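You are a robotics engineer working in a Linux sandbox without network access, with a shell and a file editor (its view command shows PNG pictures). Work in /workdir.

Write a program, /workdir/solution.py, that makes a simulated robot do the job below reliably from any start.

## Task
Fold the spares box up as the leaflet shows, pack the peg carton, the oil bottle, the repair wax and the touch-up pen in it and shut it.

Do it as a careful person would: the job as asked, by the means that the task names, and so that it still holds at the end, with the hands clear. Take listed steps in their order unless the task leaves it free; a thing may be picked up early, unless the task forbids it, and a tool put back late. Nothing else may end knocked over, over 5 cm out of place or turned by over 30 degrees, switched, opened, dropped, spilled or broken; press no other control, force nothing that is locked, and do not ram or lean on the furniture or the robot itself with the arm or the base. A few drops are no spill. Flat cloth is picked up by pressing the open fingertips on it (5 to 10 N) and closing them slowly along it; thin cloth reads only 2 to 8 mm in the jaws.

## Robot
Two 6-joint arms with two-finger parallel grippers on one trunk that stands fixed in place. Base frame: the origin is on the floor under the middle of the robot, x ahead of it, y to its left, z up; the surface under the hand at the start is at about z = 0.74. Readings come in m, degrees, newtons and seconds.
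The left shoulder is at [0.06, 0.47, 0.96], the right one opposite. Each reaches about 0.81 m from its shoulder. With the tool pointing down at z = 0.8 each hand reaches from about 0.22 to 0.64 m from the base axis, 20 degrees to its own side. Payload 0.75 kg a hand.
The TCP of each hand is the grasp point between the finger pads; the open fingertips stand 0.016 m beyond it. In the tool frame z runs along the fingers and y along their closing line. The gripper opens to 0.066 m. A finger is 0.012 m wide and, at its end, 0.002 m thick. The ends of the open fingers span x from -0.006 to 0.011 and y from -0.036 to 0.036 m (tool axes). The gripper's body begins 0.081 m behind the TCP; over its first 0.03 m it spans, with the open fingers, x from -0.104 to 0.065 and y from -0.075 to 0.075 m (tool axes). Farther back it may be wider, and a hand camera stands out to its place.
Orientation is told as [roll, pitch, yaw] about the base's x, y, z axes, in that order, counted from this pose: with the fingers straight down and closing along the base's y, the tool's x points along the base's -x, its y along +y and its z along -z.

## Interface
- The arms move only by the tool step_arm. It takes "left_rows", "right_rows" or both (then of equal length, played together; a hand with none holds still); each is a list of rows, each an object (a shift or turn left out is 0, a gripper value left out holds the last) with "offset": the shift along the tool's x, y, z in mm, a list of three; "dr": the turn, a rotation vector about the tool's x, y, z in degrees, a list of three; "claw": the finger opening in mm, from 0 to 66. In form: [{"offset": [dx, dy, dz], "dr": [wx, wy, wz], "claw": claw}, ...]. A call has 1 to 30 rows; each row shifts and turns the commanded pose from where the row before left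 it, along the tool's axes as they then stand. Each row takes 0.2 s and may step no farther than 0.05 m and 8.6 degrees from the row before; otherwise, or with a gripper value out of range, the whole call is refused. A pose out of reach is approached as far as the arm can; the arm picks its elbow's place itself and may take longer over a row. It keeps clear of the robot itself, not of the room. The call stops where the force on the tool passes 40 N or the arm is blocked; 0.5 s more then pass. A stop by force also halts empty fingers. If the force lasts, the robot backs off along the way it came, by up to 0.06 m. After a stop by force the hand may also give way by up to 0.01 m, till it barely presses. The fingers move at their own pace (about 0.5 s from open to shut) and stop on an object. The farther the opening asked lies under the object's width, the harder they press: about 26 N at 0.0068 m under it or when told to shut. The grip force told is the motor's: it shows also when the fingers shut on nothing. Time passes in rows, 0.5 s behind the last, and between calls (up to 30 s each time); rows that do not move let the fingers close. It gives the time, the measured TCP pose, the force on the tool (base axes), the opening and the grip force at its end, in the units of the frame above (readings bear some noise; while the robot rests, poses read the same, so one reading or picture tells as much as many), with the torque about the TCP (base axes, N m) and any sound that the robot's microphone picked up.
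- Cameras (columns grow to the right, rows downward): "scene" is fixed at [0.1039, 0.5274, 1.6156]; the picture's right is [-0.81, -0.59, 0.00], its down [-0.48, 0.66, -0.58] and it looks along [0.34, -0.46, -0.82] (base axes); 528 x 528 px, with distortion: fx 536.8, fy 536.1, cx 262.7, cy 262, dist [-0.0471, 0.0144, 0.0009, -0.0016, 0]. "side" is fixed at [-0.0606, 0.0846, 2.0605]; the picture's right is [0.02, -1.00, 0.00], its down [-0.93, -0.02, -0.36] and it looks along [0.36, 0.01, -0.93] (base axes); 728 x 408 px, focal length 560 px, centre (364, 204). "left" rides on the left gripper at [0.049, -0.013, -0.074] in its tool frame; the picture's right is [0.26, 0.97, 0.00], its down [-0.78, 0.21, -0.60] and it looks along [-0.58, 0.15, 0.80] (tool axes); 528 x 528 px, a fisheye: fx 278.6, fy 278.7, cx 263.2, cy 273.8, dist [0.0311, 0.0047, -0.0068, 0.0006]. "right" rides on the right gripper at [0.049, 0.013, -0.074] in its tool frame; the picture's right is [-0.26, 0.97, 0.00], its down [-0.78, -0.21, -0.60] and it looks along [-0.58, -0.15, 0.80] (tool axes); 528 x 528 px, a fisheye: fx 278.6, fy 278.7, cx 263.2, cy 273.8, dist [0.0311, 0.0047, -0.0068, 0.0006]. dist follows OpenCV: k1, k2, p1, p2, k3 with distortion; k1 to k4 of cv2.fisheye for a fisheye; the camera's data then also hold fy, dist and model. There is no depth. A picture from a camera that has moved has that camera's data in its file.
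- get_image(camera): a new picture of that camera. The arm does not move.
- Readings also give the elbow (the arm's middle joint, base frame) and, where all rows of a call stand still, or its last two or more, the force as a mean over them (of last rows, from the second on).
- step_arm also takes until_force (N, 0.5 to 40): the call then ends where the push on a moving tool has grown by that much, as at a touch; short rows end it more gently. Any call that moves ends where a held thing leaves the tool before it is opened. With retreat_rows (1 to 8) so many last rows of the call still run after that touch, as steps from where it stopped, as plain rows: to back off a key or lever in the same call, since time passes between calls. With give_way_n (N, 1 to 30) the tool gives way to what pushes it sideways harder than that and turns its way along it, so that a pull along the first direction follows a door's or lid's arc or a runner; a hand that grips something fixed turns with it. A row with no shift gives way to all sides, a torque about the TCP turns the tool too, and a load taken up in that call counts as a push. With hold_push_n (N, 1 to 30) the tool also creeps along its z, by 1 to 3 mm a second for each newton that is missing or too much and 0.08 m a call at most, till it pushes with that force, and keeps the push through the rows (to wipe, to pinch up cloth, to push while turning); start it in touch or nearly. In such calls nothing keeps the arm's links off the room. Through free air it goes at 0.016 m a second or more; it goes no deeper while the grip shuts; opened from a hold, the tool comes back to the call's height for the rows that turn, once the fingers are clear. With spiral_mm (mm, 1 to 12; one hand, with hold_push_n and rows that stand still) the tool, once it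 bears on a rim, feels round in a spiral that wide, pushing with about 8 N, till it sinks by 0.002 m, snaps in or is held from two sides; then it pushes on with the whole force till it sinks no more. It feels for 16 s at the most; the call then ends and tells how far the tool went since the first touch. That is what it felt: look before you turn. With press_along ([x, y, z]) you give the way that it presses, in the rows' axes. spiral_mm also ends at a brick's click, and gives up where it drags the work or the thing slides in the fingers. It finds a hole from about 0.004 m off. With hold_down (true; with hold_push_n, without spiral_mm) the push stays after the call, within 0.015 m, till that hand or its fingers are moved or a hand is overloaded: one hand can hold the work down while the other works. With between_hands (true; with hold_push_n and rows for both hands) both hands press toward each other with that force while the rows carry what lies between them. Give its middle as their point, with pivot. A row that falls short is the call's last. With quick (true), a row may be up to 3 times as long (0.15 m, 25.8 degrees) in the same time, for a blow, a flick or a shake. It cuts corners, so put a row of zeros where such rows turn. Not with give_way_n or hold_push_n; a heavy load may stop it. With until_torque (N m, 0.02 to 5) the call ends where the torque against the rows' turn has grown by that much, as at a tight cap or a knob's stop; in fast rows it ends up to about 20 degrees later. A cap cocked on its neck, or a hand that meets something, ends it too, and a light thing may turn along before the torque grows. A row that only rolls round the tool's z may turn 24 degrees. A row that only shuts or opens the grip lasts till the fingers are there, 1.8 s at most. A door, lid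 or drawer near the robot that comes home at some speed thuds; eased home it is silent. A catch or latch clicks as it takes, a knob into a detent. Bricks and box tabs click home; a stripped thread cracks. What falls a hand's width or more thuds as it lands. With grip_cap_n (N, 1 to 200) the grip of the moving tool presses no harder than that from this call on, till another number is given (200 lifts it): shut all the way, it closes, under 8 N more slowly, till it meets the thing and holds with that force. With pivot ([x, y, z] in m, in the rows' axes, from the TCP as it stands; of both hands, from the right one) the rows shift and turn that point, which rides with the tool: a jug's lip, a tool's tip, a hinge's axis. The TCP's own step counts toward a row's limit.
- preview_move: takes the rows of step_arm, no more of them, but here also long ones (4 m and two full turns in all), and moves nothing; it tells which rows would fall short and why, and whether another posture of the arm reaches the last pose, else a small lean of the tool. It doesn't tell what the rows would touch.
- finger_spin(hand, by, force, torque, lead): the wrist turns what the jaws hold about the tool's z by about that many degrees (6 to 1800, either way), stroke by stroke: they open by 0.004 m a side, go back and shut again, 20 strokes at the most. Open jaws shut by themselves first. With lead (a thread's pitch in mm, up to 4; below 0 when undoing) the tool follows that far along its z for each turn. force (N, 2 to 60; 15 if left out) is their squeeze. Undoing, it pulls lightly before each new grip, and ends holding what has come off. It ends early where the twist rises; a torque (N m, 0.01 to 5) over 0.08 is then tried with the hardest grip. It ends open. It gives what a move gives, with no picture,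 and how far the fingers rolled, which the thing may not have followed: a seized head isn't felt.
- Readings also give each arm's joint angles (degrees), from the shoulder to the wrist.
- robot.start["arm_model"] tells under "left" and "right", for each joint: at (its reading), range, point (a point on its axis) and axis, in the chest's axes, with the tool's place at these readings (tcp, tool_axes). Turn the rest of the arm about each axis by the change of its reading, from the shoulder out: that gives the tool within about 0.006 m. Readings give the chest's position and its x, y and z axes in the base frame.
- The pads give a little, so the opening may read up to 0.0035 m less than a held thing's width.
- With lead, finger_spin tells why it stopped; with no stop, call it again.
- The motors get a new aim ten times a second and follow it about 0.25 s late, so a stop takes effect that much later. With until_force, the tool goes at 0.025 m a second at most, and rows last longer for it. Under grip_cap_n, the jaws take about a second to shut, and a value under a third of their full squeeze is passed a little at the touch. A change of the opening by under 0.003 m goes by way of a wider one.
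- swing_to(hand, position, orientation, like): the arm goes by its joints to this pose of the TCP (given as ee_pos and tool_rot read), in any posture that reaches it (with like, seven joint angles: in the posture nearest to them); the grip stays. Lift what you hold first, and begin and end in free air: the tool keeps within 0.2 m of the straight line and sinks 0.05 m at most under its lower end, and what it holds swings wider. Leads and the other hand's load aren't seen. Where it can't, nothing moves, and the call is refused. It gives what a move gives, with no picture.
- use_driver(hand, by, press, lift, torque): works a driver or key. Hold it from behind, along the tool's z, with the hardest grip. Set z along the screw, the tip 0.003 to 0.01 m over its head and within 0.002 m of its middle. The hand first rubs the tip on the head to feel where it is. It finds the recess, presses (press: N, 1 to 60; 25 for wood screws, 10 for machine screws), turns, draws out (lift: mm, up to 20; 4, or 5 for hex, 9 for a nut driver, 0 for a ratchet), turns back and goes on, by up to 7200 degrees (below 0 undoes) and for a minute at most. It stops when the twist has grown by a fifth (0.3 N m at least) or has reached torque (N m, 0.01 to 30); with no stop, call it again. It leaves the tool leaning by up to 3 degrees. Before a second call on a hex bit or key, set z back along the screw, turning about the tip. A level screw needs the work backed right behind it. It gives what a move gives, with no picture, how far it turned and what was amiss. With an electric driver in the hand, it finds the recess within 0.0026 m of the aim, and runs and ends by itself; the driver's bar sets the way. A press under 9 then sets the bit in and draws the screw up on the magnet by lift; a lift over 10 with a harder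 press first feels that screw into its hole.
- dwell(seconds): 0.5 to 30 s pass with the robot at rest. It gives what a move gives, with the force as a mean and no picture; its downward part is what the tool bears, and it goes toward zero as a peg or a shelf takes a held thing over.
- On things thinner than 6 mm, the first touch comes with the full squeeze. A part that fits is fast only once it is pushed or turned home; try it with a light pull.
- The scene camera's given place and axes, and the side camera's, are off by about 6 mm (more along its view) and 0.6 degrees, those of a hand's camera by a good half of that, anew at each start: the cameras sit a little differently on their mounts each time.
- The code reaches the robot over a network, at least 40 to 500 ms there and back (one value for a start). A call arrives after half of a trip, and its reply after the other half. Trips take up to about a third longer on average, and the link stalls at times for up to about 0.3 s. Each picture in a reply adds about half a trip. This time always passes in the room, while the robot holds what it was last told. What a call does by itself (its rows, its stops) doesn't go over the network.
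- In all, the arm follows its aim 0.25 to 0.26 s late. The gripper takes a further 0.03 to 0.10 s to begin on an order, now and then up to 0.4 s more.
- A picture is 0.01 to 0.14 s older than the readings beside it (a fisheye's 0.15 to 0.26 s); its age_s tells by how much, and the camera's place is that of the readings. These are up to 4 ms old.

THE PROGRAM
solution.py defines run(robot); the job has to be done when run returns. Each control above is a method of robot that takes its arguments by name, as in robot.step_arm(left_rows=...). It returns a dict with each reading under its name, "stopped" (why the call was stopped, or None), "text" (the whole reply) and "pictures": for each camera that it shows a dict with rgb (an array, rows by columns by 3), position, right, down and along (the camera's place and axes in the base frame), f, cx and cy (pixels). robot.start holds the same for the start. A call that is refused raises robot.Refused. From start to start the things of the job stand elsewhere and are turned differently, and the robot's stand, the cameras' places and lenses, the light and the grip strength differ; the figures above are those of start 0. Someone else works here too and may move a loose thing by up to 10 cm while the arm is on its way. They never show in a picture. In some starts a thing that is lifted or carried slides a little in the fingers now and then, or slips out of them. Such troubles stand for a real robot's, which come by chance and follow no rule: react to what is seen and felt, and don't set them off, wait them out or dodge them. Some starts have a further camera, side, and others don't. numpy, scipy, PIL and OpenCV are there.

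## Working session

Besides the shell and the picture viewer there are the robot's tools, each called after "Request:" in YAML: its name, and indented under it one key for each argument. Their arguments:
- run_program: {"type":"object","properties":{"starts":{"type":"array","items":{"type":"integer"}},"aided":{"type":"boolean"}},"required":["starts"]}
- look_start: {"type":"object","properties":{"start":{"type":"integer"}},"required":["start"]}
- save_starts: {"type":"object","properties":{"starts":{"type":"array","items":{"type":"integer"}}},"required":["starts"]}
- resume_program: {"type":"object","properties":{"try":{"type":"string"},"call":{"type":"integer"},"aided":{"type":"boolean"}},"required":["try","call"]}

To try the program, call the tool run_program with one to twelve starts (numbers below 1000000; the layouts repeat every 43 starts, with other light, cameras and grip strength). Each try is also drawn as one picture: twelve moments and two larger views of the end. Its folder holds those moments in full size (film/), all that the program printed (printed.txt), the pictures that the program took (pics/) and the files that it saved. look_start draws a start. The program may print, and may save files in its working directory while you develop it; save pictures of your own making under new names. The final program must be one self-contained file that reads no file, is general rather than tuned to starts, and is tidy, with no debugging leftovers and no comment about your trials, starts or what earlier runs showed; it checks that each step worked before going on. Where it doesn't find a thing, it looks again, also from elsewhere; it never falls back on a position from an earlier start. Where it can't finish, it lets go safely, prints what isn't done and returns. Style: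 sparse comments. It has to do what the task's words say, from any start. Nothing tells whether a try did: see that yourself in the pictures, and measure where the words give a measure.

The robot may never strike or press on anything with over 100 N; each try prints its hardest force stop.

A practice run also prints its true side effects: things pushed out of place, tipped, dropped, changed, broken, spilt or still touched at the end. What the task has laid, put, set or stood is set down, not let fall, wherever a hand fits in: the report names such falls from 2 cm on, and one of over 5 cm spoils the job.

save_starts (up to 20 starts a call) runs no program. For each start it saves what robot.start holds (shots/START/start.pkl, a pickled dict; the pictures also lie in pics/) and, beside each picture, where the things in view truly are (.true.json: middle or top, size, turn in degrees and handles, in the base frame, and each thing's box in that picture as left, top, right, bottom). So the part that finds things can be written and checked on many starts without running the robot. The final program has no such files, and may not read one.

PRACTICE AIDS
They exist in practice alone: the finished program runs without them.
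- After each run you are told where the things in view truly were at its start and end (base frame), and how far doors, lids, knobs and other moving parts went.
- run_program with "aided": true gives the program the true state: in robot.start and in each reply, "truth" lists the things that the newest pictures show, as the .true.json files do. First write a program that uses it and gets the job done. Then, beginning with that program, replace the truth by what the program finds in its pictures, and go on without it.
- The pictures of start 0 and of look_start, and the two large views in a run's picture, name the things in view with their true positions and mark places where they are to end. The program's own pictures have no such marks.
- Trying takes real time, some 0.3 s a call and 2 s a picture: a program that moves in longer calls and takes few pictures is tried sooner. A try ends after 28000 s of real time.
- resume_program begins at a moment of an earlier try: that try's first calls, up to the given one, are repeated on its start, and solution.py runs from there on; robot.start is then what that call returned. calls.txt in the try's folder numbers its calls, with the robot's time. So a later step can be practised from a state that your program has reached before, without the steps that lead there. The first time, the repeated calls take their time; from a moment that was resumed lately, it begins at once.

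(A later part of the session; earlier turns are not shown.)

```bash
cd /workdir && cat src/a_base.py src/b_box.py src/c_arm.py
```

```text
"""Fold the spares box, pack the four spares in it and shut it."""
import itertools
from contextlib import suppress
from dataclasses import dataclass, replace
from functools import partial

import cv2
import numpy as np
from scipy import ndimage
from scipy.spatial import ConvexHull, cKDTree
from scipy.spatial.transform import Rotation

TABLE = 0.74
MM = 0.001
UP = np.array([0.0, 0.0, 1.0])


class Failed(Exception):
    """A step did not work."""


class NoRoom(Failed):
    """A hand can't get at its work where the box now stands."""


class FellShort(Failed):
    """An arm did not get to the pose it was sent to."""


def turn(vector):
    return cv2.Rodrigues(np.asarray(vector, float))[0]


def turn_between(a, b):
    return Rotation.from_matrix(a.T @ b).as_rotvec()


def rx(degrees):
    return turn(np.radians([degrees, 0, 0]))


def ry(degrees):
    return turn(np.radians([0, degrees, 0]))


def rz(degrees):
    return turn(np.radians([0, 0, degrees]))


def cos(degrees):
    return np.cos(np.radians(degrees))


def sin(degrees):
    return np.sin(np.radians(degrees))


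def norm(v):
    return np.linalg.norm(v, axis=-1)


def unit(v):
    v = np.asarray(v, float)
    return v / (norm(v)[..., None] + 1e-12)


def corners(xs, ys, zs):
    return np.array(list(itertools.product(xs, ys, zs)), float)


# The box's frame, in mm: x to the far side wall, y to the front wall, z up from the table.
CARD = 3.0
HALF_X, HALF_Y, WALL = 91.5, 76.6, 48.2


def mirrored(half):
    return half + [(-x, y) for x, y in reversed(half)]


def blank_panels():
    """Each panel's parent, crease (a point, and the way out from it) and flat outline."""
    panels = {
        'base': (None, (0, 0), (1, 0), mirrored([(91.5, -76.6), (91.5, 76.6)])),
        'front': ('base', (0, 76.6), (0, 1), mirrored([(92.5, 76.6), (92.5, 124.8)])),
        'rim': ('front', (0, 124.8), (0, 1), mirrored([(88.8, 124.8), (88.8, 131.4)])),
        'inner': ('rim', (0, 131.4), (0, 1), mirrored([(88.8, 131.4), (85.8, 175.8)])),
        'back': ('base', (0, -76.6), (0, -1), mirrored([(92.5, -124.8), (92.5, -76.6)])),
        'lid': ('back', (0, -124.8), (0, -1), mirrored([(87.7, -267), (87.7, -124.8)])),
        'flap': ('lid', (0, -267), (0, -1), mirrored([(71, -307), (82, -267)])),
    }
    for s, tag in ((1, 'far'), (-1, 'near')):
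        for name, parent, point, out, outline in (
            ('side', 'base', (91.5, 0), (1, 0), [(91.5, -73.3), (139.8, -73.3), (139.8, 73.3), (91.5, 73.3)]),
            ('front ear', f'{tag} side', (116, 73.3), (0, 1),
             [(94.5, 73.3), (137.6, 73.3), (137.6, 112.5), (127.5, 131.7), (94.5, 131.7)]),
            ('back ear', f'{tag} side', (116, -73.3), (0, -1),
             [(94.5, -127.2), (128, -127.2), (137.6, -109), (137.6, -73.3), (94.5, -73.3)]),
            ('wing', 'lid', (87.7, -195), (1, 0),
             [(87.7, -259.5), (127.2, -245), (127.2, -172), (116, -151), (104, -138), (96, -132), (87.7, -130)]),
            ('tab', 'inner', (50, 175.8), (0, 1), [(31, 175.8), (69, 175.8), (65, 178.6), (35, 178.6)]),
        ):
            panels[f'{tag} {name}'] = (parent, (s * point[0], point[1]), (s * out[0], out[1]),
                                       [(s * x, y) for x, y in outline[::s]])
    return panels


def inside(outline, points, margin=0.0):
    sides = ConvexHull(outline).equations
    return np.all(points[:, :2] @ sides[:, :2].T + sides[:, 2] <= margin, axis=1)


def grid(outline):
    ticks = [np.linspace(a, b, int((b - a) / 4) + 2) for a, b in zip(np.min(outline, 0), np.max(outline, 0))]
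    points = corners(*ticks, [0])
    return points[inside(outline, points, 1)] * MM


PANELS = blank_panels()
GRIDS = {name: grid(panel[3]) for name, panel in PANELS.items()}
SIDE = {1: 'far', -1: 'near'}


def ear(s, end):
    return f"{SIDE[s]} {'front' if end > 0 else 'back'} ear"


@dataclass
class Place:
    x: float
    y: float
    yaw: float

    @property
    def axes(self):
        return rz(self.yaw)

    def at(self, x, y, z):
        return np.array([self.x, self.y, TABLE]) + self.axes @ [x, y, z] * MM

    def local(self, point):
        return (point - [self.x, self.y, TABLE]) @ self.axes / MM

    def moved(self, x, y, yaw):
        return replace(self, x=self.x + x * MM, y=self.y + y * MM, yaw=self.yaw + yaw)


@dataclass
class Box(Place):
    folds: dict

    def folded(self, folds):
        return replace(self, folds={**self.folds, **folds})

    def frames(self):
        """For each panel, the motion from the flat blank's middle plane (m) to the base frame."""
        frames = {None: (self.axes, self.at(0, 0, CARD / 2))}
        for name, (parent, point, out, _) in PANELS.items():
            rot, shift = frames[parent]
            fold = turn(np.radians(self.folds.get(name, 0.0)) * np.array([out[1], -out[0], 0.0]))
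            pivot = np.array([*point, 0.0]) * MM
            frames[name] = (rot @ fold, shift + rot @ (pivot - fold @ pivot))
        return frames

    def on(self, panel, x, y, z=0.0):
        rot, shift = self.frames()[panel]
        return rot @ [x, y, z] * MM + shift

    def raised(self, *but):
        """What a hand has to keep clear of: the raised card, but for the named panels."""
        if self.folds.get('inner', 0) > 70:
            but += ('near front ear', 'far front ear')
        points = self.points(*but)
        return cKDTree(points[points[:, 2] > TABLE + 0.012]), 0.009

    def points(self, *but):
        return np.vstack([GRIDS[name] @ rot.T + shift for name, (rot, shift) in self.frames().items()
                          if name and name not in but])

    def marks(self):
        points = self.local(self.points())[::15] * MM
        return points, np.zeros(len(points), int)


def block(x, y, z):
    return corners(*(np.linspace(a, b, int((b - a) / step) + 1) for (a, b), step in zip((x, y, z), (4.5, 4.5, 7))))


def disc(radius, z):
    points = block((-radius, radius), (-radius, radius), z)
    return points[norm(points[:, :2]) < radius + 1]


SIZES = {'peg carton': (66, 44, 26), 'oil bottle': (82, 34, 26),
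         'repair wax': (52, 52, 23), 'touch-up pen': (92, 19, 17)}
# The parts of each spare, with their colours. The very first colour tells it from other things.
LOOKS = {
    'peg carton': {('blue', 'paper'): block((-31, 31), (-20, 20), (3, 24)),
                   ('paper',): block((-31, 31), (-20, 9), (26, 26))},
    'oil bottle': {('amber', 'paper'): block((-39, 24), (-15, 15), (4, 22)),
                   ('black',): block((28, 40), (-7, 7), (6, 20)), ('paper',): block((-32, 17), (-11, 5), (26, 26))},
    'repair wax': {('gold', 'paper'): disc(24, (3, 21)), ('paper',): block((-7, 7), (-7, 7), (23, 23))},
    'touch-up pen': {('orange',): block((-44, 15), (-7, 7), (5, 12)), ('brown',): block((19, 44), (-7, 7), (5, 12))},
}


@dataclass
class Spare(Place):
    name: str
    floor: float = 0.0

    def marks(self):
        parts = list(LOOKS[self.name].values())
        owners = np.repeat(np.arange(len(parts)), [len(part) for part in parts])
        return (np.vstack(parts) + self.floor * UP) * MM, owners

    def points(self):
        return self.marks()[0] @ self.axes.T + self.at(0, 0, 0)


TIP = np.array([0.0025, 0.0, 0.016])
UPPER_ARM = np.array([0.0595, 0.0, 0.3])
FOREARM, HAND, REACH = 0.3, 0.1998, 0.601
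LOW = np.radians([-170, -100, 12, -168, -100, -168])
HIGH = np.radians([170, 67.5, 172, 168, 121, 168])
STIFFNESS = np.array([55, 265, 240, 40, 125, 10.0])
FRICTION = np.radians([0.2, 0.92, 0.45, 0.25, 0.3, 0.3])
SAG = np.radians([0, 0.3, 0, 0, 0.15, 0])
DOWN = np.diag([-1.0, 1.0, -1.0])
OPEN = 66.0


def hand_parts(side, claw):
    """Convex parts of a hand, from the middle between its fingertips."""
    finger = np.vstack([corners((-3, 8), (0, 2.2), [16]), corners((-20, 16), (3, 18), [-20]),
                        corners((-31, 25), (6, 27), [-50]), corners((-22, 17), (7, 27), [-78])]) + [0, claw / 2, 0]
    parts = [
        finger, finger * [1, -1, 1],
        corners((-20, 15), (-75, 75), (-103, -79)),
        corners((-35, 20), (-25, 25), (-135, -100)),
        corners((-70, -30), (-12, 12), (-130, -110)),
        np.array([[x, y, z] for x, z in ((-117, -118), (-100, -91), (-62, -110), (-78, -138)) for y in (-22, 22)]),
        corners((40, 65), (-13 * side - 11, -13 * side + 11), (-97, -74)),
        np.array([[34 * cos(a), 34 * sin(a), z] for a in range(0, 360, 45) for z in (-135, -222)]),
    ]
    return [part * MM - TIP for part in parts]


@dataclass
class Way:
    """A waypoint of the fingertips; what is left out stays as it was."""
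    at: np.ndarray = None
    axes: np.ndarray = None
    claw: float = None
    push: tuple = (0, 0, 0)
    rows: int = 1
    pace: float = 30
    by_joints: np.ndarray = None


class Arm:
    def __init__(self, name, reading):
        self.name = name
        self.side = 1 if name == 'left' else -1
        self.shoulder = np.array([0.06, 0.47 * self.side, 0.96])
        self.senses = np.array([-self.side, 1, 1, -self.side, 1, -self.side])
        self.error, self.sag = np.zeros(6), SAG
        self.claw = OPEN
        self.read(reading)
        self.take_over()

    def read(self, reading):
        name = self.name
        self.tcp = np.array(reading[f'{name}_ee_pos'])
        self.tool = Rotation.from_euler('xyz', reading[f'{name}_tool_rot'], degrees=True).as_matrix() @ DOWN
        self.angles = np.radians(np.delete(reading[f'{name}_joint angles'], 2)) * self.senses
        self.width = reading[f'{name}_grip_width'] / MM
        self.force = np.array(reading[f'{name}_force'])

    def take_over(self):
        """Go on from the measured pose."""
        self.command = (self.tcp, self.tool)
        self.joints = self.angles + self.error
        self.slack = np.zeros(6)
        self.trim = np.zeros(6)
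        self.push = np.zeros(3)

    def learn_sag(self):
        """At rest in free air: what the joints lag beyond their friction is sag, and so is a share of the rest."""
        lag = self.angles + self.error - self.joints
        self.sag = np.clip(self.sag + lag - 0.8 * np.clip(lag, -FRICTION - 0.004, FRICTION + 0.004), -0.04, 0.04)

    def forward(self, q):
        frames = [rz(np.degrees(q[0]))]
        for axis, angle in zip((ry, ry, rz, ry, rz), np.degrees(q[1:])):
            frames.append(frames[-1] @ axis(angle))
        elbow = self.shoulder + frames[1] @ UPPER_ARM
        wrist = elbow + frames[2][:, 2] * FOREARM
        tip = wrist + frames[5] @ (TIP + HAND * UP)
        axes = np.array([frame[:, k] for frame, k in zip(frames, (2, 1, 1, 2, 1, 2))])
        levers = np.cross(axes, tip - [self.shoulder, self.shoulder, elbow, wrist, wrist, wrist])
        return tip, frames[5], levers

    def inverse(self, tip, axes, like):
        """The joint angles nearest to the given ones, or None."""
        d = tip - axes @ (TIP + HAND * UP) - self.shoulder
        upper, far = norm(UPPER_ARM), norm(d)
        if far > REACH:
            return None
        slope = np.arctan2(np.hypot(d[0], d[1]), d[2])
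        q0 = np.arctan2(d[1], d[0])
        q1 = slope - np.arccos((upper ** 2 + far ** 2 - FOREARM ** 2) / (2 * upper * far))
        q1 -= np.arctan2(UPPER_ARM[0], UPPER_ARM[2])
        q2 = slope + np.arccos((FOREARM ** 2 + far ** 2 - upper ** 2) / (2 * FOREARM * far)) - q1
        w = (rz(np.degrees(q0)) @ ry(np.degrees(q1 + q2))).T @ axes
        options = [np.array([q0, q1, q2, np.arctan2(s * w[1, 2], s * w[0, 2]), s * np.arccos(np.clip(w[2, 2], -1, 1)),
                             np.arctan2(s * w[2, 1], -s * w[2, 0])]) for s in (1, -1)]
        options = [q for q in options if np.all(q > LOW) and np.all(q < HIGH)]
        return min(options, key=lambda q: norm(q - like), default=None)

    def pose(self, error=None):
        """Where the fingertips truly are, and the hand's axes."""
        told, told_axes, _ = self.forward(self.angles)
        tip, axes, _ = self.forward(self.angles + (self.error if error is None else error))
        return tip + self.tcp + self.tool @ TIP - told, axes @ told_axes.T @ self.tool

    def aim(self):
        return self.forward(self.joints)[:2]

    def path(self, ways, q=None, claw=None):
        """Joint angles, opening and push for each row, or None where the arm can't follow."""
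        q, claw, push = self.joints if q is None else q, self.claw if claw is None else claw, self.push
        steps = []
        for way in ways:
            q0, (tip, axes, _) = q, self.forward(q)
            claw = claw if way.claw is None else way.claw
            if way.by_joints is not None:
                poses = [self.forward(q0 + (way.by_joints - q0) * t) for t in np.linspace(0, 1, 7)]
                shift = 6 * max(norm(a[0] - b[0]) for a, b in zip(poses, poses[1:]))
                spin = 6 * max(norm(turn_between(a[1], b[1])) for a, b in zip(poses, poses[1:]))
                spin = max(spin, np.abs(way.by_joints - q0).max() / 2)
            else:
                line = np.zeros(3) if way.at is None else way.at - tip
                twist = np.zeros(3) if way.axes is None else turn_between(axes, way.axes)
                shift, spin = norm(line), norm(twist)
            count = int(np.ceil(max(way.rows, shift / MM / way.pace, np.degrees(spin) / 6.5)))
            for t in np.arange(1, count + 1) / count:
                if way.by_joints is not None:
                    q = q0 + (way.by_joints - q0) * t
                else:
                    before, q = q, self.inverse(tip + line * t, axes @ turn(twist * t), q)
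                    if q is None or np.abs(q - before).max() > 0.6:
                        return None
                steps.append((q, claw, push + (way.push - push) * t))
            push = np.array(way.push, float)
        return steps

    def row(self, last, q, push, limits=(np.inf, np.inf)):
        """The row from one commanded pose to the next, which makes up for the joints' softness and errors."""
        tip, axes, _ = self.forward(q - self.error - self.sag + self.forward(q)[2] @ push / STIFFNESS)
        shift, twist = last[1].T @ (tip - axes @ TIP - last[0]), turn_between(last[1], axes)
        share = 1 / max(1, norm(shift) / limits[0], np.degrees(norm(twist)) / limits[1])
        return ({'offset': (shift * share / MM).tolist(), 'dr': np.degrees(twist * share).tolist()},
                (last[0] + last[1] @ shift * share, last[1] @ turn(twist * share)))

    def rows(self, steps):
        rows = []
        for i, (q, claw, push) in enumerate(steps):
            self.slack = np.clip(self.slack + (q - self.joints) / np.radians(0.25), -1, 1) * (i < len(steps) - 1)
            self.joints, self.claw, self.push = q, claw, push
            row, self.command = self.row(self.command, q + FRICTION * self.slack + self.trim, push, (0.049, 8.5))
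            rows.append({**row, 'claw': float(claw)})
        return rows
```

```bash
cd /workdir && cat src/g_hands.py src/h_steps.py
```

```text
FRONT = ('front', 'rim', 'inner', 'near tab', 'far tab')
AT_HAND, AFAR = (150, 180), (240, 270)


class Hands:
    """What the steps have in common: how the hands hold, touch, leave and look at the box."""

    def __init__(self, robot):
        self.rig = Rig(robot)
        self.left, self.right = self.rig.arms
        self.eyes = Eyes(self.rig)
        self.move = self.rig.move
        self.table = self.task = None
        self.spares = {}

    @property
    def box(self):
        return self.eyes.box

    def begin(self, arm, plans, *others):
        return self.rig.begin(arm, list(plans), self.box.raised()[0], *others)

    def hand(self, arm, lean, tilt=0, spin=0):
        """Axes of a hand that leans to its own side, tilts to the far side and closes along the box's x."""
        return self.box.axes @ ry(tilt) @ rx(-arm.side * lean) @ rz(spin - arm.side * 90) @ DOWN

    def corner(self, axes, claw=0, toward=(0, 0, 0)):
        """From the lowest corner of the fingertip that lies that way to the middle between the tips."""
        return (axes[:, 0] * np.clip(axes[2, 0] * 20, -1, 1) * 5.5
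                - axes[:, 1] * np.sign(axes[:, 1] @ self.box.axes @ toward) * claw / 2) * MM

    def touch(self, axes, box, panel, x, y, force=0.0, claw=0, finger=0):
        """A finger (or both, shut) at the outside of a panel, its tip over the given point of it."""
        rot = box.frames()[panel][0]
        points = FINGERS[FINGERS[:, 1] * finger >= 0] @ axes.T @ rot / MM + [x, y, 0]
        tip = box.on(panel, x, y, -CARD / 2 - points[inside(PANELS[panel][3], points, 1), 2].max())
        return Way(tip - axes[:, 1] * finger * claw / 2 * MM, axes, claw, rot[:, 2] * force)

    def about(self, pivot, out, axes, radius, angle, inward=0.0, onward=0.0):
        """A fingertip at a panel that stands at that angle about a crease, pushing toward and round it."""
        radial, tangent = np.array(out) * cos(angle) + UP * sin(angle), UP * cos(angle) - np.array(out) * sin(angle)
        return Way(self.box.at(*(pivot + radial * radius)) + self.corner(axes, OPEN, out), axes, OPEN,
                   self.box.axes @ (onward * tangent - inward * radial), pace=10)

    def holds(self, arm, spots, force=15, leans=(36, 43, 28, 50), spins=(0,), height=CARD):
        plans = []
        for (x, y), spin, lean, tilt in itertools.product(spots, spins, leans, (0, -10, -20, 10, -30)):
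            axes = self.hand(arm, lean, tilt, spin)
            spot = self.box.at(x, y, height) + self.corner(axes)
            plans.append([Way(spot + 0.03 * UP, axes, 0), Way(spot, pace=8), Way(push=-force * UP, rows=2)])
        return plans

    def clear_of(self, holds):
        """The raised card, but for the front wall where that is what the hand is to hold."""
        at_front = abs(self.box.local(holds[0][1].at)[1] - HALF_Y) < 15
        return self.box.raised(*FRONT * int(at_front))

    def press(self, arm, holds, *others):
        self.move({arm: self.begin(arm, holds, self.clear_of(holds), *others)})
        self.rig.bear_down(arm)

    def side_by_side(self, arm, plans, holds):
        """The most room that the working and the holding hand can have, and the space that the first then sweeps."""
        rig, best = self.rig, (-1, None)
        for own, _, steps in itertools.islice(rig.ranked(arm, plans), 6):
            swept = rig.swept(arm, steps)
            for room, _, _ in rig.options(rig.other(arm), holds, swept, self.clear_of(holds)):
                best = max(best, (min(own, room), swept), key=lambda option: option[0])
                if room > min(own, 0.005):
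                    break
            if best[0] >= min(own, 0.005):
                break
        return best

    def work(self, arm, plans, holds):
        """Hold the card down with the other hand, where it leaves room, and bring this one to its work."""
        self.task = arm, plans, holds
        _, swept = self.side_by_side(arm, plans(), holds())
        if swept is None:
            raise NoRoom('the hands have no room side by side')
        self.make_way(arm)
        self.press(self.rig.other(arm), holds(), swept)
        self.eyes.glance(arm)
        return self.begin(arm, plans())

    def room_at(self, place, arm, plans, holds):
        """The room that the hands would have for their work with the box at another place."""
        box, self.eyes.box = self.box, Box(*place, self.box.folds)
        room, _ = self.side_by_side(arm, plans(), holds())
        self.eyes.box = box
        return room

    def leave(self, arm):
        """Ease off, let go and draw the hand up."""
        tip, axes = arm.pose()
        let_go = [Way(), Way(claw=min(arm.width + 24, OPEN), rows=3)] if arm.width > arm.claw + 1.2 else []
        if not let_go and tip[2] > TABLE + 0.065:
            return
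        arm.trim = np.zeros(6)
        home = unit(arm.shoulder - tip)
        for start, way in itertools.product((tip, tip + 0.004 * home, arm.aim()[0]), (UP, UP - axes[:, 2], UP + home)):
            ways = [Way(start, rows=2), *let_go, Way(start + way / way[2] * 0.02, pace=10),
                    Way(start + way / way[2] * max(0.02, TABLE + 0.075 - start[2]))]
            if arm.path(ways):
                return self.move({arm: ways})

    def views(self, arm, distances, heights=(125, 170, 215)):
        options = [option for xs in ((-10, -50), (-110,))
                   for option in itertools.product(heights, distances, xs, (0, -15), (20, 32))]
        return [[Way(self.box.at(x, y * arm.side, z), self.hand(arm, lean, tilt), OPEN)]
                for z, y, x, tilt, lean in options]

    def make_way(self, arm, distances=AT_HAND):
        self.begin(arm, self.views(arm, distances), (self.box.raised()[0], 0.03))

    def inspect(self):
        """Take the hands off the box and see where it is and how its panels stand."""
        for tries in (2, 1, 0):
            try:
                for arm in sorted(self.rig.arms, key=lambda arm: -arm.tcp[2]):
                    self.leave(arm)
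                for arm in sorted(self.rig.arms, key=lambda arm: -arm.tcp[2], reverse=tries == 1):
                    self.make_way(arm)
                return self.eyes.look()
            except Failed:
                if not tries:
                    raise


class Folder(Hands):
    """The single moves of the folding."""

    def drag(self, spots, goal):
        """Press on the flat card and slide it to the goal; it takes two hands to turn it."""
        start, plan = self.box, {}
        line = [Place(*place) for place in np.linspace((start.x, start.y, start.yaw), goal, 13)]
        for arm, options in spots.items():
            on_table = [spot for spot in options if start.at(*spot, 0)[0] > self.table.near + 0.03
                        and min(place.at(*spot, 0)[1] for place in line) > self.table.right + 0.02]
            plans = self.holds(arm, on_table, 7, (30, 40, 20) if arm is self.left else (0, 10, 20, 30))
            for ways in plans:
                path = [place.at(*start.local(ways[1].at)) for place in line]
                pull = np.interp(norm(path[-1] - path[0]), (0, 0.05), (0, 3.5))
                ways += [Way(b, push=pull * unit(b - a) - 7 * UP) for a, b in zip(path, path[1:])]
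            ways = self.begin(arm, plans)
            self.move({arm: ways[:2]})
            self.rig.bear_down(arm)
            plan[arm] = ways[2:]
        self.eyes.expect({}, goal)
        self.move(plan)
        self.catch_up(*spots)

    def catch_up(self, *arms):
        for _ in range(3):
            if max(norm((arm.aim()[0] - arm.pose()[0])[:2]) for arm in arms) < 0.004:
                break
            for arm in arms:
                self.rig.correct(arm, np.eye(3)[:2], 2)
            self.move({arm: [Way(push=arm.push)] for arm in arms})

    def square_up(self, goal):
        if abs(self.box.yaw - goal[2]) >= 4 and self.box.y < goal[1] + 0.05:
            with suppress(NoRoom):
                return self.drag({self.left: [(0, 145), (0, 110), (-60, 130), (-60, 90)],
                                  self.right: [(75, -150), (60, -190), (0, -215)]}, goal)
            self.leave(self.left)
        self.drag({self.right: [(0, -55)]}, (*goal[:2], self.box.yaw))

    def shift(self, s, place):
        """Take the tray by a side wall, which also sets that wall upright, and slide it to the given place."""
        R, name, plans = self.right, f'{SIDE[s]} side', []
        spot, end = self.box.on(name, s * 116, -10), Place(*place).at(s * HALF_X, -10, 26)
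        for lean in (15, 25, 5, 35):
            axes = self.hand(R, lean, -4 * s)
            plans.append([Way(spot + 0.045 * UP, axes, 40), Way(spot, pace=12), Way(claw=0, rows=5),
                          Way(end, rz(place[2] - self.box.yaw) @ axes, rows=3, pace=12), Way(rows=2),
                          Way(claw=40, rows=3), Way(end + 0.06 * UP)])
        ways = self.begin(R, plans, self.box.raised(*set(NAMES) - set(family('lid'))))
        self.eyes.expect({name: 86} if name in self.eyes.doubts else {}, place)
        self.move({R: ways[:-2]})
        self.catch_up(R)
        self.move({R: ways[-2:]})

    def ease_side(self, s):
        """Hold a side wall flat and raise the blank's other edge, so that the crease between takes a set."""
        arm = self.right if s < 0 else self.left
        holder, out, reach = self.rig.other(arm), (-s, 0, 0), 2 * HALF_X + WALL
        flat = self.box.folds[f'{SIDE[-s]} side'] < 6
        force = 7 if flat else 4

        def plans():
            for scoop, lean in itertools.product((8, 5), (28, 20, 36, 12, 44)):
                def at(*stage):
                    return self.about((s * HALF_X, 0, -1), out, self.hand(arm, lean, -s * scoop), *stage)
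                outside = at(reach + 7, 0)
                ways = [replace(outside, at=outside.at + 0.03 * UP)]
                for top in (24, 45)[not flat:]:
                    ways += [replace(outside, pace=6), replace(at(reach, 0, force), rows=5),
                             replace(at(reach, 0, force), rows=2),
                             *[at(reach, angle, force, 1.2) for angle in (1, 2, *np.linspace(4, top, top // 4))],
                             *[replace(at(reach, angle, force * 0.6), pace=20) for angle in range(top - 8, 7, -8)],
                             replace(at(reach + 8, 6), rows=3)]
                yield ways
        ways = self.work(arm, plans, partial(self.holds, holder, [(s * 112, 0), (s * 112, 25 * holder.side)]))
        self.eyes.expect({'near side': 15, 'far side': 15 * (s > 0)})
        self.move({arm: ways, holder: [Way(push=holder.push, rows=5),
                                       Way(push=holder.push + self.box.axes @ out * force / 2, rows=5)]})

    def crease(self, arm, ways, seconds, folds):
        """Hold the fold at its deepest for a while: the last four waypoints let it spring back."""
        self.eyes.expect(folds)
        self.move({arm: ways[:-4]})
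        self.rig.dwell(seconds)
        self.move({arm: ways[-4:]})

    def fold_side(self, s):
        R, name = self.right, f'{SIDE[s]} side'

        def plans():
            rest = self.box.folds[name]
            first = max(rest - (12 if rest < 30 else 18), 0)
            for scoop, lean in itertools.product((14, 8, 4, 0, -5) if rest > 18 else (14, 8, 4), (28, 20, 36, 12, 44)):
                def at(*stage):
                    return self.about((s * HALF_X, -8, 0), (s, 0, 0), self.hand(R, lean, s * scoop), *stage)
                outside = at(WALL * cos(rest - first) + 9, first)
                yield [replace(outside, at=outside.at + 0.035 * UP), replace(outside, pace=6),
                       replace(at(44, first, 3), rows=3),
                       *[at(np.interp(angle, (0, 45), (43, 35)), angle, np.interp(angle, (20, 60), (3, 0)),
                            np.interp(angle, (0, 30, 120, 140), (2, 5, 7, 9)))
                         for angle in np.linspace(first + 7, 141, 19)],
                       replace(at(38, 100), rows=3), at(40, 70), at(45, 50), Way(at(45, 50).at + 0.05 * UP)]
        self.crease(R, self.work(R, plans, partial(self.holds, self.left, [(0, 30), (-20, 45)])), 15,
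                    {name: 82, ear(s, 1): -6, ear(s, -1): -6})

    def ear_holds(self, arm, end):
        spots = [(0, -30 * end), (-20, -45 * end), (0, 0)]
        return partial(self.holds, self.rig.other(arm), spots, 18, spins=(0, 90, -90))

    def fold_ear(self, s, end):
        """Start low and far out on the ear, so that it gives way before its side wall does."""
        arm = self.left if end > 0 else self.right
        side, name = f'{SIDE[s]} side', ear(s, end)

        def plans():
            first = self.box.folds[name] - 16
            for (scoop, late), lean in itertools.product(((8, 8), (3, 3), (2, -8)), (25, 18, 32, 10, 40, 47)):
                def at(angle, force=0.0):
                    box = self.box.folded({name: angle, side: np.interp(angle, (0, 30), (self.box.folds[side], 90))})
                    return self.touch(self.hand(arm, lean, s * np.interp(angle, (30, 110), (scoop, late))), box, name,
                                      s * np.interp(angle, (40, 100), (106, 114)),
                                      end * np.interp(angle, (30, 110), (117, 111)), force, 30, s * arm.side)
                outside = at(first)
                yield [replace(outside, at=outside.at + 0.05 * UP), replace(outside, pace=12),
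                       *[at(angle, np.interp(angle, (-20, 10, 130), (0, 2, 4)))
                         for angle in np.linspace(first + 8, 143 + 5 * s, 17)],
                       replace(at(100), rows=2), at(75), at(58), Way(at(58).at + 0.06 * UP)]
        self.crease(arm, self.work(arm, plans, self.ear_holds(arm, end)), 4, {side: 75, name: 80})

    def pinch_ear(self, s, end):
        """Push an ear on over with one finger and pinch it toward its side wall, which the other finger backs."""
        arm = self.left if end > 0 else self.right
        side, name = f'{SIDE[s]} side', ear(s, end)

        def plans():
            box, inward, first = self.box.folded({side: 90}), -s * self.box.axes[:, 0], self.box.folds[name] - 18
            for lean, tilt in itertools.product((25, 18, 32, 10, 40, 47), (0, -5)):
                def at(angle, pushing=False):
                    force = pushing * np.interp(angle, (first + 8, 120, 150), (0, 4, 7))
                    way = self.touch(axes, box.folded({name: angle}), name, s * 110, end * 114, force, 0,
                                     np.sign(axes[:, 1] @ inward))
                    claw = HALF_X + CARD / 2 - s * box.local(way.at)[0] + np.interp(angle, (80, 120, 140), (32, 18, 0))
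                    return replace(way, at=way.at - inward * claw / 2 * MM, claw=min(claw, OPEN),
                                   push=way.push - inward * (way.push @ inward) * (90 < angle < 135))
                axes = self.hand(arm, lean, tilt)
                yield [replace(at(first), at=at(first).at - 0.045 * axes[:, 2]), replace(at(first), pace=12),
                       *[at(angle, True) for angle in np.linspace(first + 8, 156, 14)],
                       replace(at(125), rows=3), replace(at(100), rows=2), at(70), Way(at(70).at - 0.05 * axes[:, 2])]
        holds = self.wall_holds if self.box.folds['inner'] > 70 else self.ear_holds(arm, end)
        self.crease(arm, self.work(arm, plans, holds), 4, {name: 92})

    def ease_front(self):
        """Hold the front wall flat and tip the tray up by a side wall, so that the front crease takes a set."""
        R, pivot = self.right, np.array([0, HALF_Y, 0])

        def plans():
            grip, loose = np.array([HALF_X + 1, -12, 29]), self.box.on('far side', 119, -12)
            for lean, tilt in itertools.product((38, 30, 22, 46), (-4, -8)):
                def at(angle, force):
                    return Way(self.box.at(*(pivot + rx(-angle) @ (grip - pivot))), self.hand(R, lean - angle, tilt), 0,
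                               self.box.axes @ rx(-angle) @ UP * force, pace=10)
                yield [Way(loose + 0.04 * UP, self.hand(R, lean, tilt), 44), Way(loose, pace=12),
                       replace(at(0, 0), rows=5), *[at(angle, min(angle / 4, 3.5)) for angle in range(3, 40, 6)],
                       replace(at(42, 3.5), rows=10), *[at(angle, 0) for angle in (30, 20, 10, 2)],
                       Way(claw=44, rows=3)]
        ways = self.work(R, plans, partial(self.holds, self.left, [(0, 108)]))
        self.eyes.expect({'front': 20, 'far side': 85})
        self.move({R: ways})

    def at_front(self, plan):
        """Hold the tray's floor and bring the left hand to the front wall, in any posture that serves."""
        def plans():
            return itertools.starmap(plan, itertools.product((-20, -28, -12, -34, -16, -6, -39), (-90, 90)))
        return self.work(self.left, plans, partial(self.holds, self.right, [(0, -25), (15, -30)], spins=(-90, 90, 0)))

    def stroke(self, posture, y, z, claw, lean, *push):
        """The left hand with its inner fingertip at that y and z of the box, pushing along these two."""
        axes = self.hand(self.left, lean, *posture)
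        return Way(self.box.at(-8, y, z) + self.corner(axes, claw, (0, -1, 0)), axes, claw,
                   self.box.axes @ [0, *push], rows=3, pace=10)

    def raise_front(self):
        def plan(*posture):
            _, y, z = self.box.local(self.box.on('inner', 0, 176, -1.5))
            return [self.stroke(posture, *stage) for stage in (
                (y + 14, z + 25, 0, 30, 0, 0), (y + 12, max(z - 16, 4), 0, 30, 0, 0),
                (y - 6, max(z - 12, 6), 0, 30, -2, 0), (158, 32, 0, 30, -2, 1), (135, 60, 0, 28, -3, 1.5),
                (96, 80, 0, 24, -3, 1), (94, 80, 0, 24, -3, 1),
                (145, 60, 0, 28, 0, 0), (180, 55, 0, 30, 0, 0), (185, 85, 0, 30, 0, 0))]
        ways = self.at_front(plan)
        self.eyes.expect({'front': 40})
        self.move({self.left: ways})

    def crease_rim(self):
        """Take the inner wall and the rim loosely between the fingers, so that the lower of their creases gives."""
        def plan(*posture):
            def at(front, rim=0, claw=2, back=0.0):
                slope = self.box.axes @ rx(front + rim - 90) @ self.box.axes.T
                return Way(self.box.folded({'front': front}).on('front', -8, 124) + slope @ UP * back,
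                           slope @ self.hand(self.left, 0, *posture), claw, pace=15)
            rest = self.box.folds['front']
            bent = max(self.box.folds['rim'] + self.box.folds['inner'], 42 - rest)
            return [at(rest, bent, 44, 0.07), at(rest, bent, 44), replace(at(rest, bent), rows=5),
                    *[at(*stage) for stage in np.linspace((rest, bent), (10, 94), 14)],
                    at(25, 50), replace(at(25, 50, 30), rows=3), at(25, 50, 30, 0.03), at(25, 50, 30, 0.07)]
        self.crease(self.left, self.at_front(plan), 3, {'front': 25, 'rim': 48, 'inner': 5})

    def roll_front(self):
        """Stand the front wall up, roll its top over the ears and squeeze its two layers together."""
        L = self.left
        stages = [(165, 75, 0, 30, 0, 0), (160, 42, 0, 30, 0, 0), (135, 43, 0, 30, -2, 1), (106, 59, 0, 28, -3, 0),
                  (77, 65, 20, 22, -4, -2), (54, 59, 46, 12, -3, -5), (43, 49, 46, 6, -2, -9), (45, 38, 44, 3, 0, -11),
                  (50, 27, 30, 2, 0, -11), (54, 18, 25, 1, 0, -10), (56, 10, 23, 0, 0, -7), (73.5, 11, 0, 0, 0, 0)]
        *ways, squeeze = self.at_front(lambda *posture: [self.stroke(posture, *stage) for stage in stages])
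        self.eyes.expect(dict.fromkeys(FRONT[:3], 85))
        self.move({L: ways})
        for rise, rock in ((6, 3), (9, -4), (5, 6), (12, -6)):
            spot = np.r_[squeeze.at[:2], L.pose()[0][2] + rise * MM]
            # Under a lighter squeeze the fingers stroke the tabs down into their slots.
            pushes = [self.box.axes @ push for push in ((0, 0, -11), (0, rock, -15), (0, 0, -15))]
            self.move({L: [Way(spot, claw=0, rows=5), *[Way(claw=6, push=push, rows=3) for push in pushes]]})
            if self.locked():
                break
            self.move({L: [replace(ways[-1], at=None, push=(0, 0, 0)), ways[-1]]})
        self.move({L: [Way(), Way(rows=2), Way(claw=OPEN, rows=3), Way(spot + 0.01 * self.box.axes[:, 1])]})

    def locked(self):
        """Whether the tabs have clicked home. From then on the front half of the tray stands square."""
        clicked = 'click' in self.rig.heard
        if clicked:
            self.eyes.fix(dict.fromkeys([*FRONT[:3], 'near side', 'far side', ear(1, 1), ear(-1, 1)], 90))
        return clicked

    def press_front(self):
        """Press on the wall's top, which sets the tabs all the way down in their slots."""
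        self.press(self.left, self.holds(self.left, [(0, HALF_Y - 5)], 22, (20, 12, 28, 36), height=WALL + 3))
        self.rig.dwell(0.5)

    def raise_back(self):
        """Tip the tray up by its front wall while the table keeps the back wall flat."""
        R, plans = self.right, []
        pivot, grip = np.array([0, -HALF_Y, 2]), np.array([0, HALF_Y - 3.3, 16])
        for tilt, spin in itertools.product((0, -10, -20), (-90, 90)):
            def at(angle, force=0.0):
                axes = self.box.axes @ rx(angle) @ self.box.axes.T @ self.hand(R, 0, tilt, spin)
                return Way(self.box.at(*(pivot + rx(angle) @ (grip - pivot))), axes, 0, -force * UP, pace=15)
            down = replace(at(0), claw=40, pace=12)
            above = replace(down, at=down.at + 0.055 * UP)
            plans.append([above, down, replace(at(0), rows=5),
                          *[at(angle, 3 + angle / 25) for angle in range(6, 97, 6)], replace(at(96, 7), rows=40),
                          *[at(angle) for angle in range(90, -1, -6)], replace(down, rows=3), above])
        self.make_way(self.left, AFAR)
        ways = self.begin(R, plans)
        self.eyes.expect({'back': 38})
        self.move({R: ways})

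    def wall_holds(self):
        """Stand astride the front wall, press on the box's floor and grip the wall."""
        plans = []
        for tilt, spin in itertools.product((-20, -28, -10, -34), (90, -90)):
            axes = self.hand(self.left, 0, tilt, spin)
            spot = self.box.at(0, HALF_Y - 3.3, CARD) + self.corner(axes)
            plans.append([Way(spot + 0.06 * UP, axes, 36), Way(spot + 0.004 * UP, pace=12), Way(claw=16, rows=2),
                          Way(spot, push=-15 * UP, rows=2), Way(claw=0, push=-15 * UP, rows=3)])
        return plans

    @staticmethod
    def gripping(box, name, beyond, along, slant, flip, claw=0, back=0.0):
        """Fingertips on both faces of a wing or the flap, coming from the lid's free end at a slant."""
        _, crease, out, _ = PANELS[name]
        rot = box.frames()[name][0]
        toward, across = rot @ [-sin(slant) * (out[0] or 1), cos(slant), 0], rot[:, 2] * flip
        spot = box.on(name, crease[0] + out[0] * beyond, along if out[0] else crease[1] - beyond)
        return Way(spot - back * toward, np.stack([np.cross(across, toward), across, toward], 1), claw, pace=15)

    def bend(self, name):
        """Grip a wing or the flap and turn it about its crease."""
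        s = PANELS[name][2][0]
        approaches = list(itertools.product((24, 17, 11), (s,)) if s else itertools.product((0, -15, 15), (1, -1)))

        def plans():
            rest, back = self.box.folds[name], self.box.folds['back']
            for top, approach in itertools.product((140, 128, 116), approaches):
                def at(angle, *more):
                    dip = 0 if s else np.interp(angle, (55, top), (0, back - 17))
                    box = self.box.folded({name: angle, 'back': back - dip})
                    return self.gripping(box, name, 22 if s else 11, -235, *approach, *more)
                yield [at(rest, 44, 0.04), at(rest, 44), replace(at(rest), rows=5),
                       *[at(angle) for angle in np.linspace(rest, top, 16)],
                       at(100), at(75), replace(at(75, 24), rows=3), at(75, 24, 0.04)]
        self.crease(self.right, self.work(self.right, plans, self.wall_holds), 4, {name: 78})

    def wring(self, name):
        """Take a standing wing between its edge and its crease, and turn it on over."""
        s = PANELS[name][2][0]

        def plans():
            first = self.box.folds[name] - 10
            for slant in (24, 17, 11):
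                def at(angle, *more):
                    way = self.gripping(self.box.folded({name: angle - 90}), name, -12, -215, slant, s, *more)
                    return replace(way, at=way.at + way.axes[:, 1] * s * np.interp(angle, (60, 90), (0.012, 0.019)))
                yield [at(first, OPEN, 0.05), at(first, OPEN), replace(at(first, 28), rows=4),
                       *[at(angle, 28) for angle in np.linspace(first, 155, 15)],
                       at(130, 28), replace(at(130, OPEN), rows=3), at(110, OPEN), at(110, OPEN, 0.065)]
        self.crease(self.right, self.work(self.right, plans, self.wall_holds), 2, {name: 95})

    def shut(self):
        """Push the lid over with one hand while the other leads the flap in behind the front wall."""
        L, R = self.left, self.right

        def plans():
            rest = self.box.folds['back'], self.box.folds['lid']
            for lean, tilt in itertools.product((55, 45), (0, -12)):
                def at(back, lid, force):
                    axes = self.hand(R, np.interp(back + lid, (70, 160), (lean + 10, lean - 20)), tilt)
                    return self.touch(axes, self.box.folded({'back': back, 'lid': lid}), 'lid', 0, -235, force)
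                stages = [*np.linspace(rest, (90, max(rest[1], 36)), 7)[1:],
                          *np.linspace((90, max(rest[1], 42)), (90, 60), 4)]
                first = at(*rest, 0.5)
                yield [Way(first.at - 0.035 * self.box.axes[:, 1], first.axes, 0), first,
                       *[at(*stage, 2.5) for stage in stages],
                       *[replace(at(90, lid, 3), rows=2) for lid in range(66, 91, 6)], replace(at(90, 90, 12), rows=4)]

        def finger(y, z, push=0):
            return Way(self.box.at(0, y, z), push=self.box.axes @ [0, -push, 0], rows=2, pace=10)
        ways = self.work(R, plans, partial(self.holds, L, [(0, HALF_Y - 4)], 10, (48, 40), height=WALL + 3))
        self.eyes.expect({'back': 89, 'lid': 92, 'flap': 87})
        self.move({R: ways[:-6]})
        self.move({L: [finger(80, 60), finger(90, 90)]})
        self.move({R: ways[-6:-5]})
        self.move({L: [finger(70, 82, 2), finger(57, 82, 3.5)]})
        self.move({R: ways[-5:-4], L: [finger(59, 67, 2.5)]})
        self.move({R: ways[-4:-3], L: [finger(65, 64, 1.5)]})
        # The flap has to spring back against the wall before its edge comes down to the spares.
        self.move({L: [finger(90, 70), finger(125, 90)]})
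        self.move({R: ways[-3:-2]})
        if R.pose()[0][2] < R.aim()[0][2] + 0.012:
            self.move({R: ways[-2:]})
```

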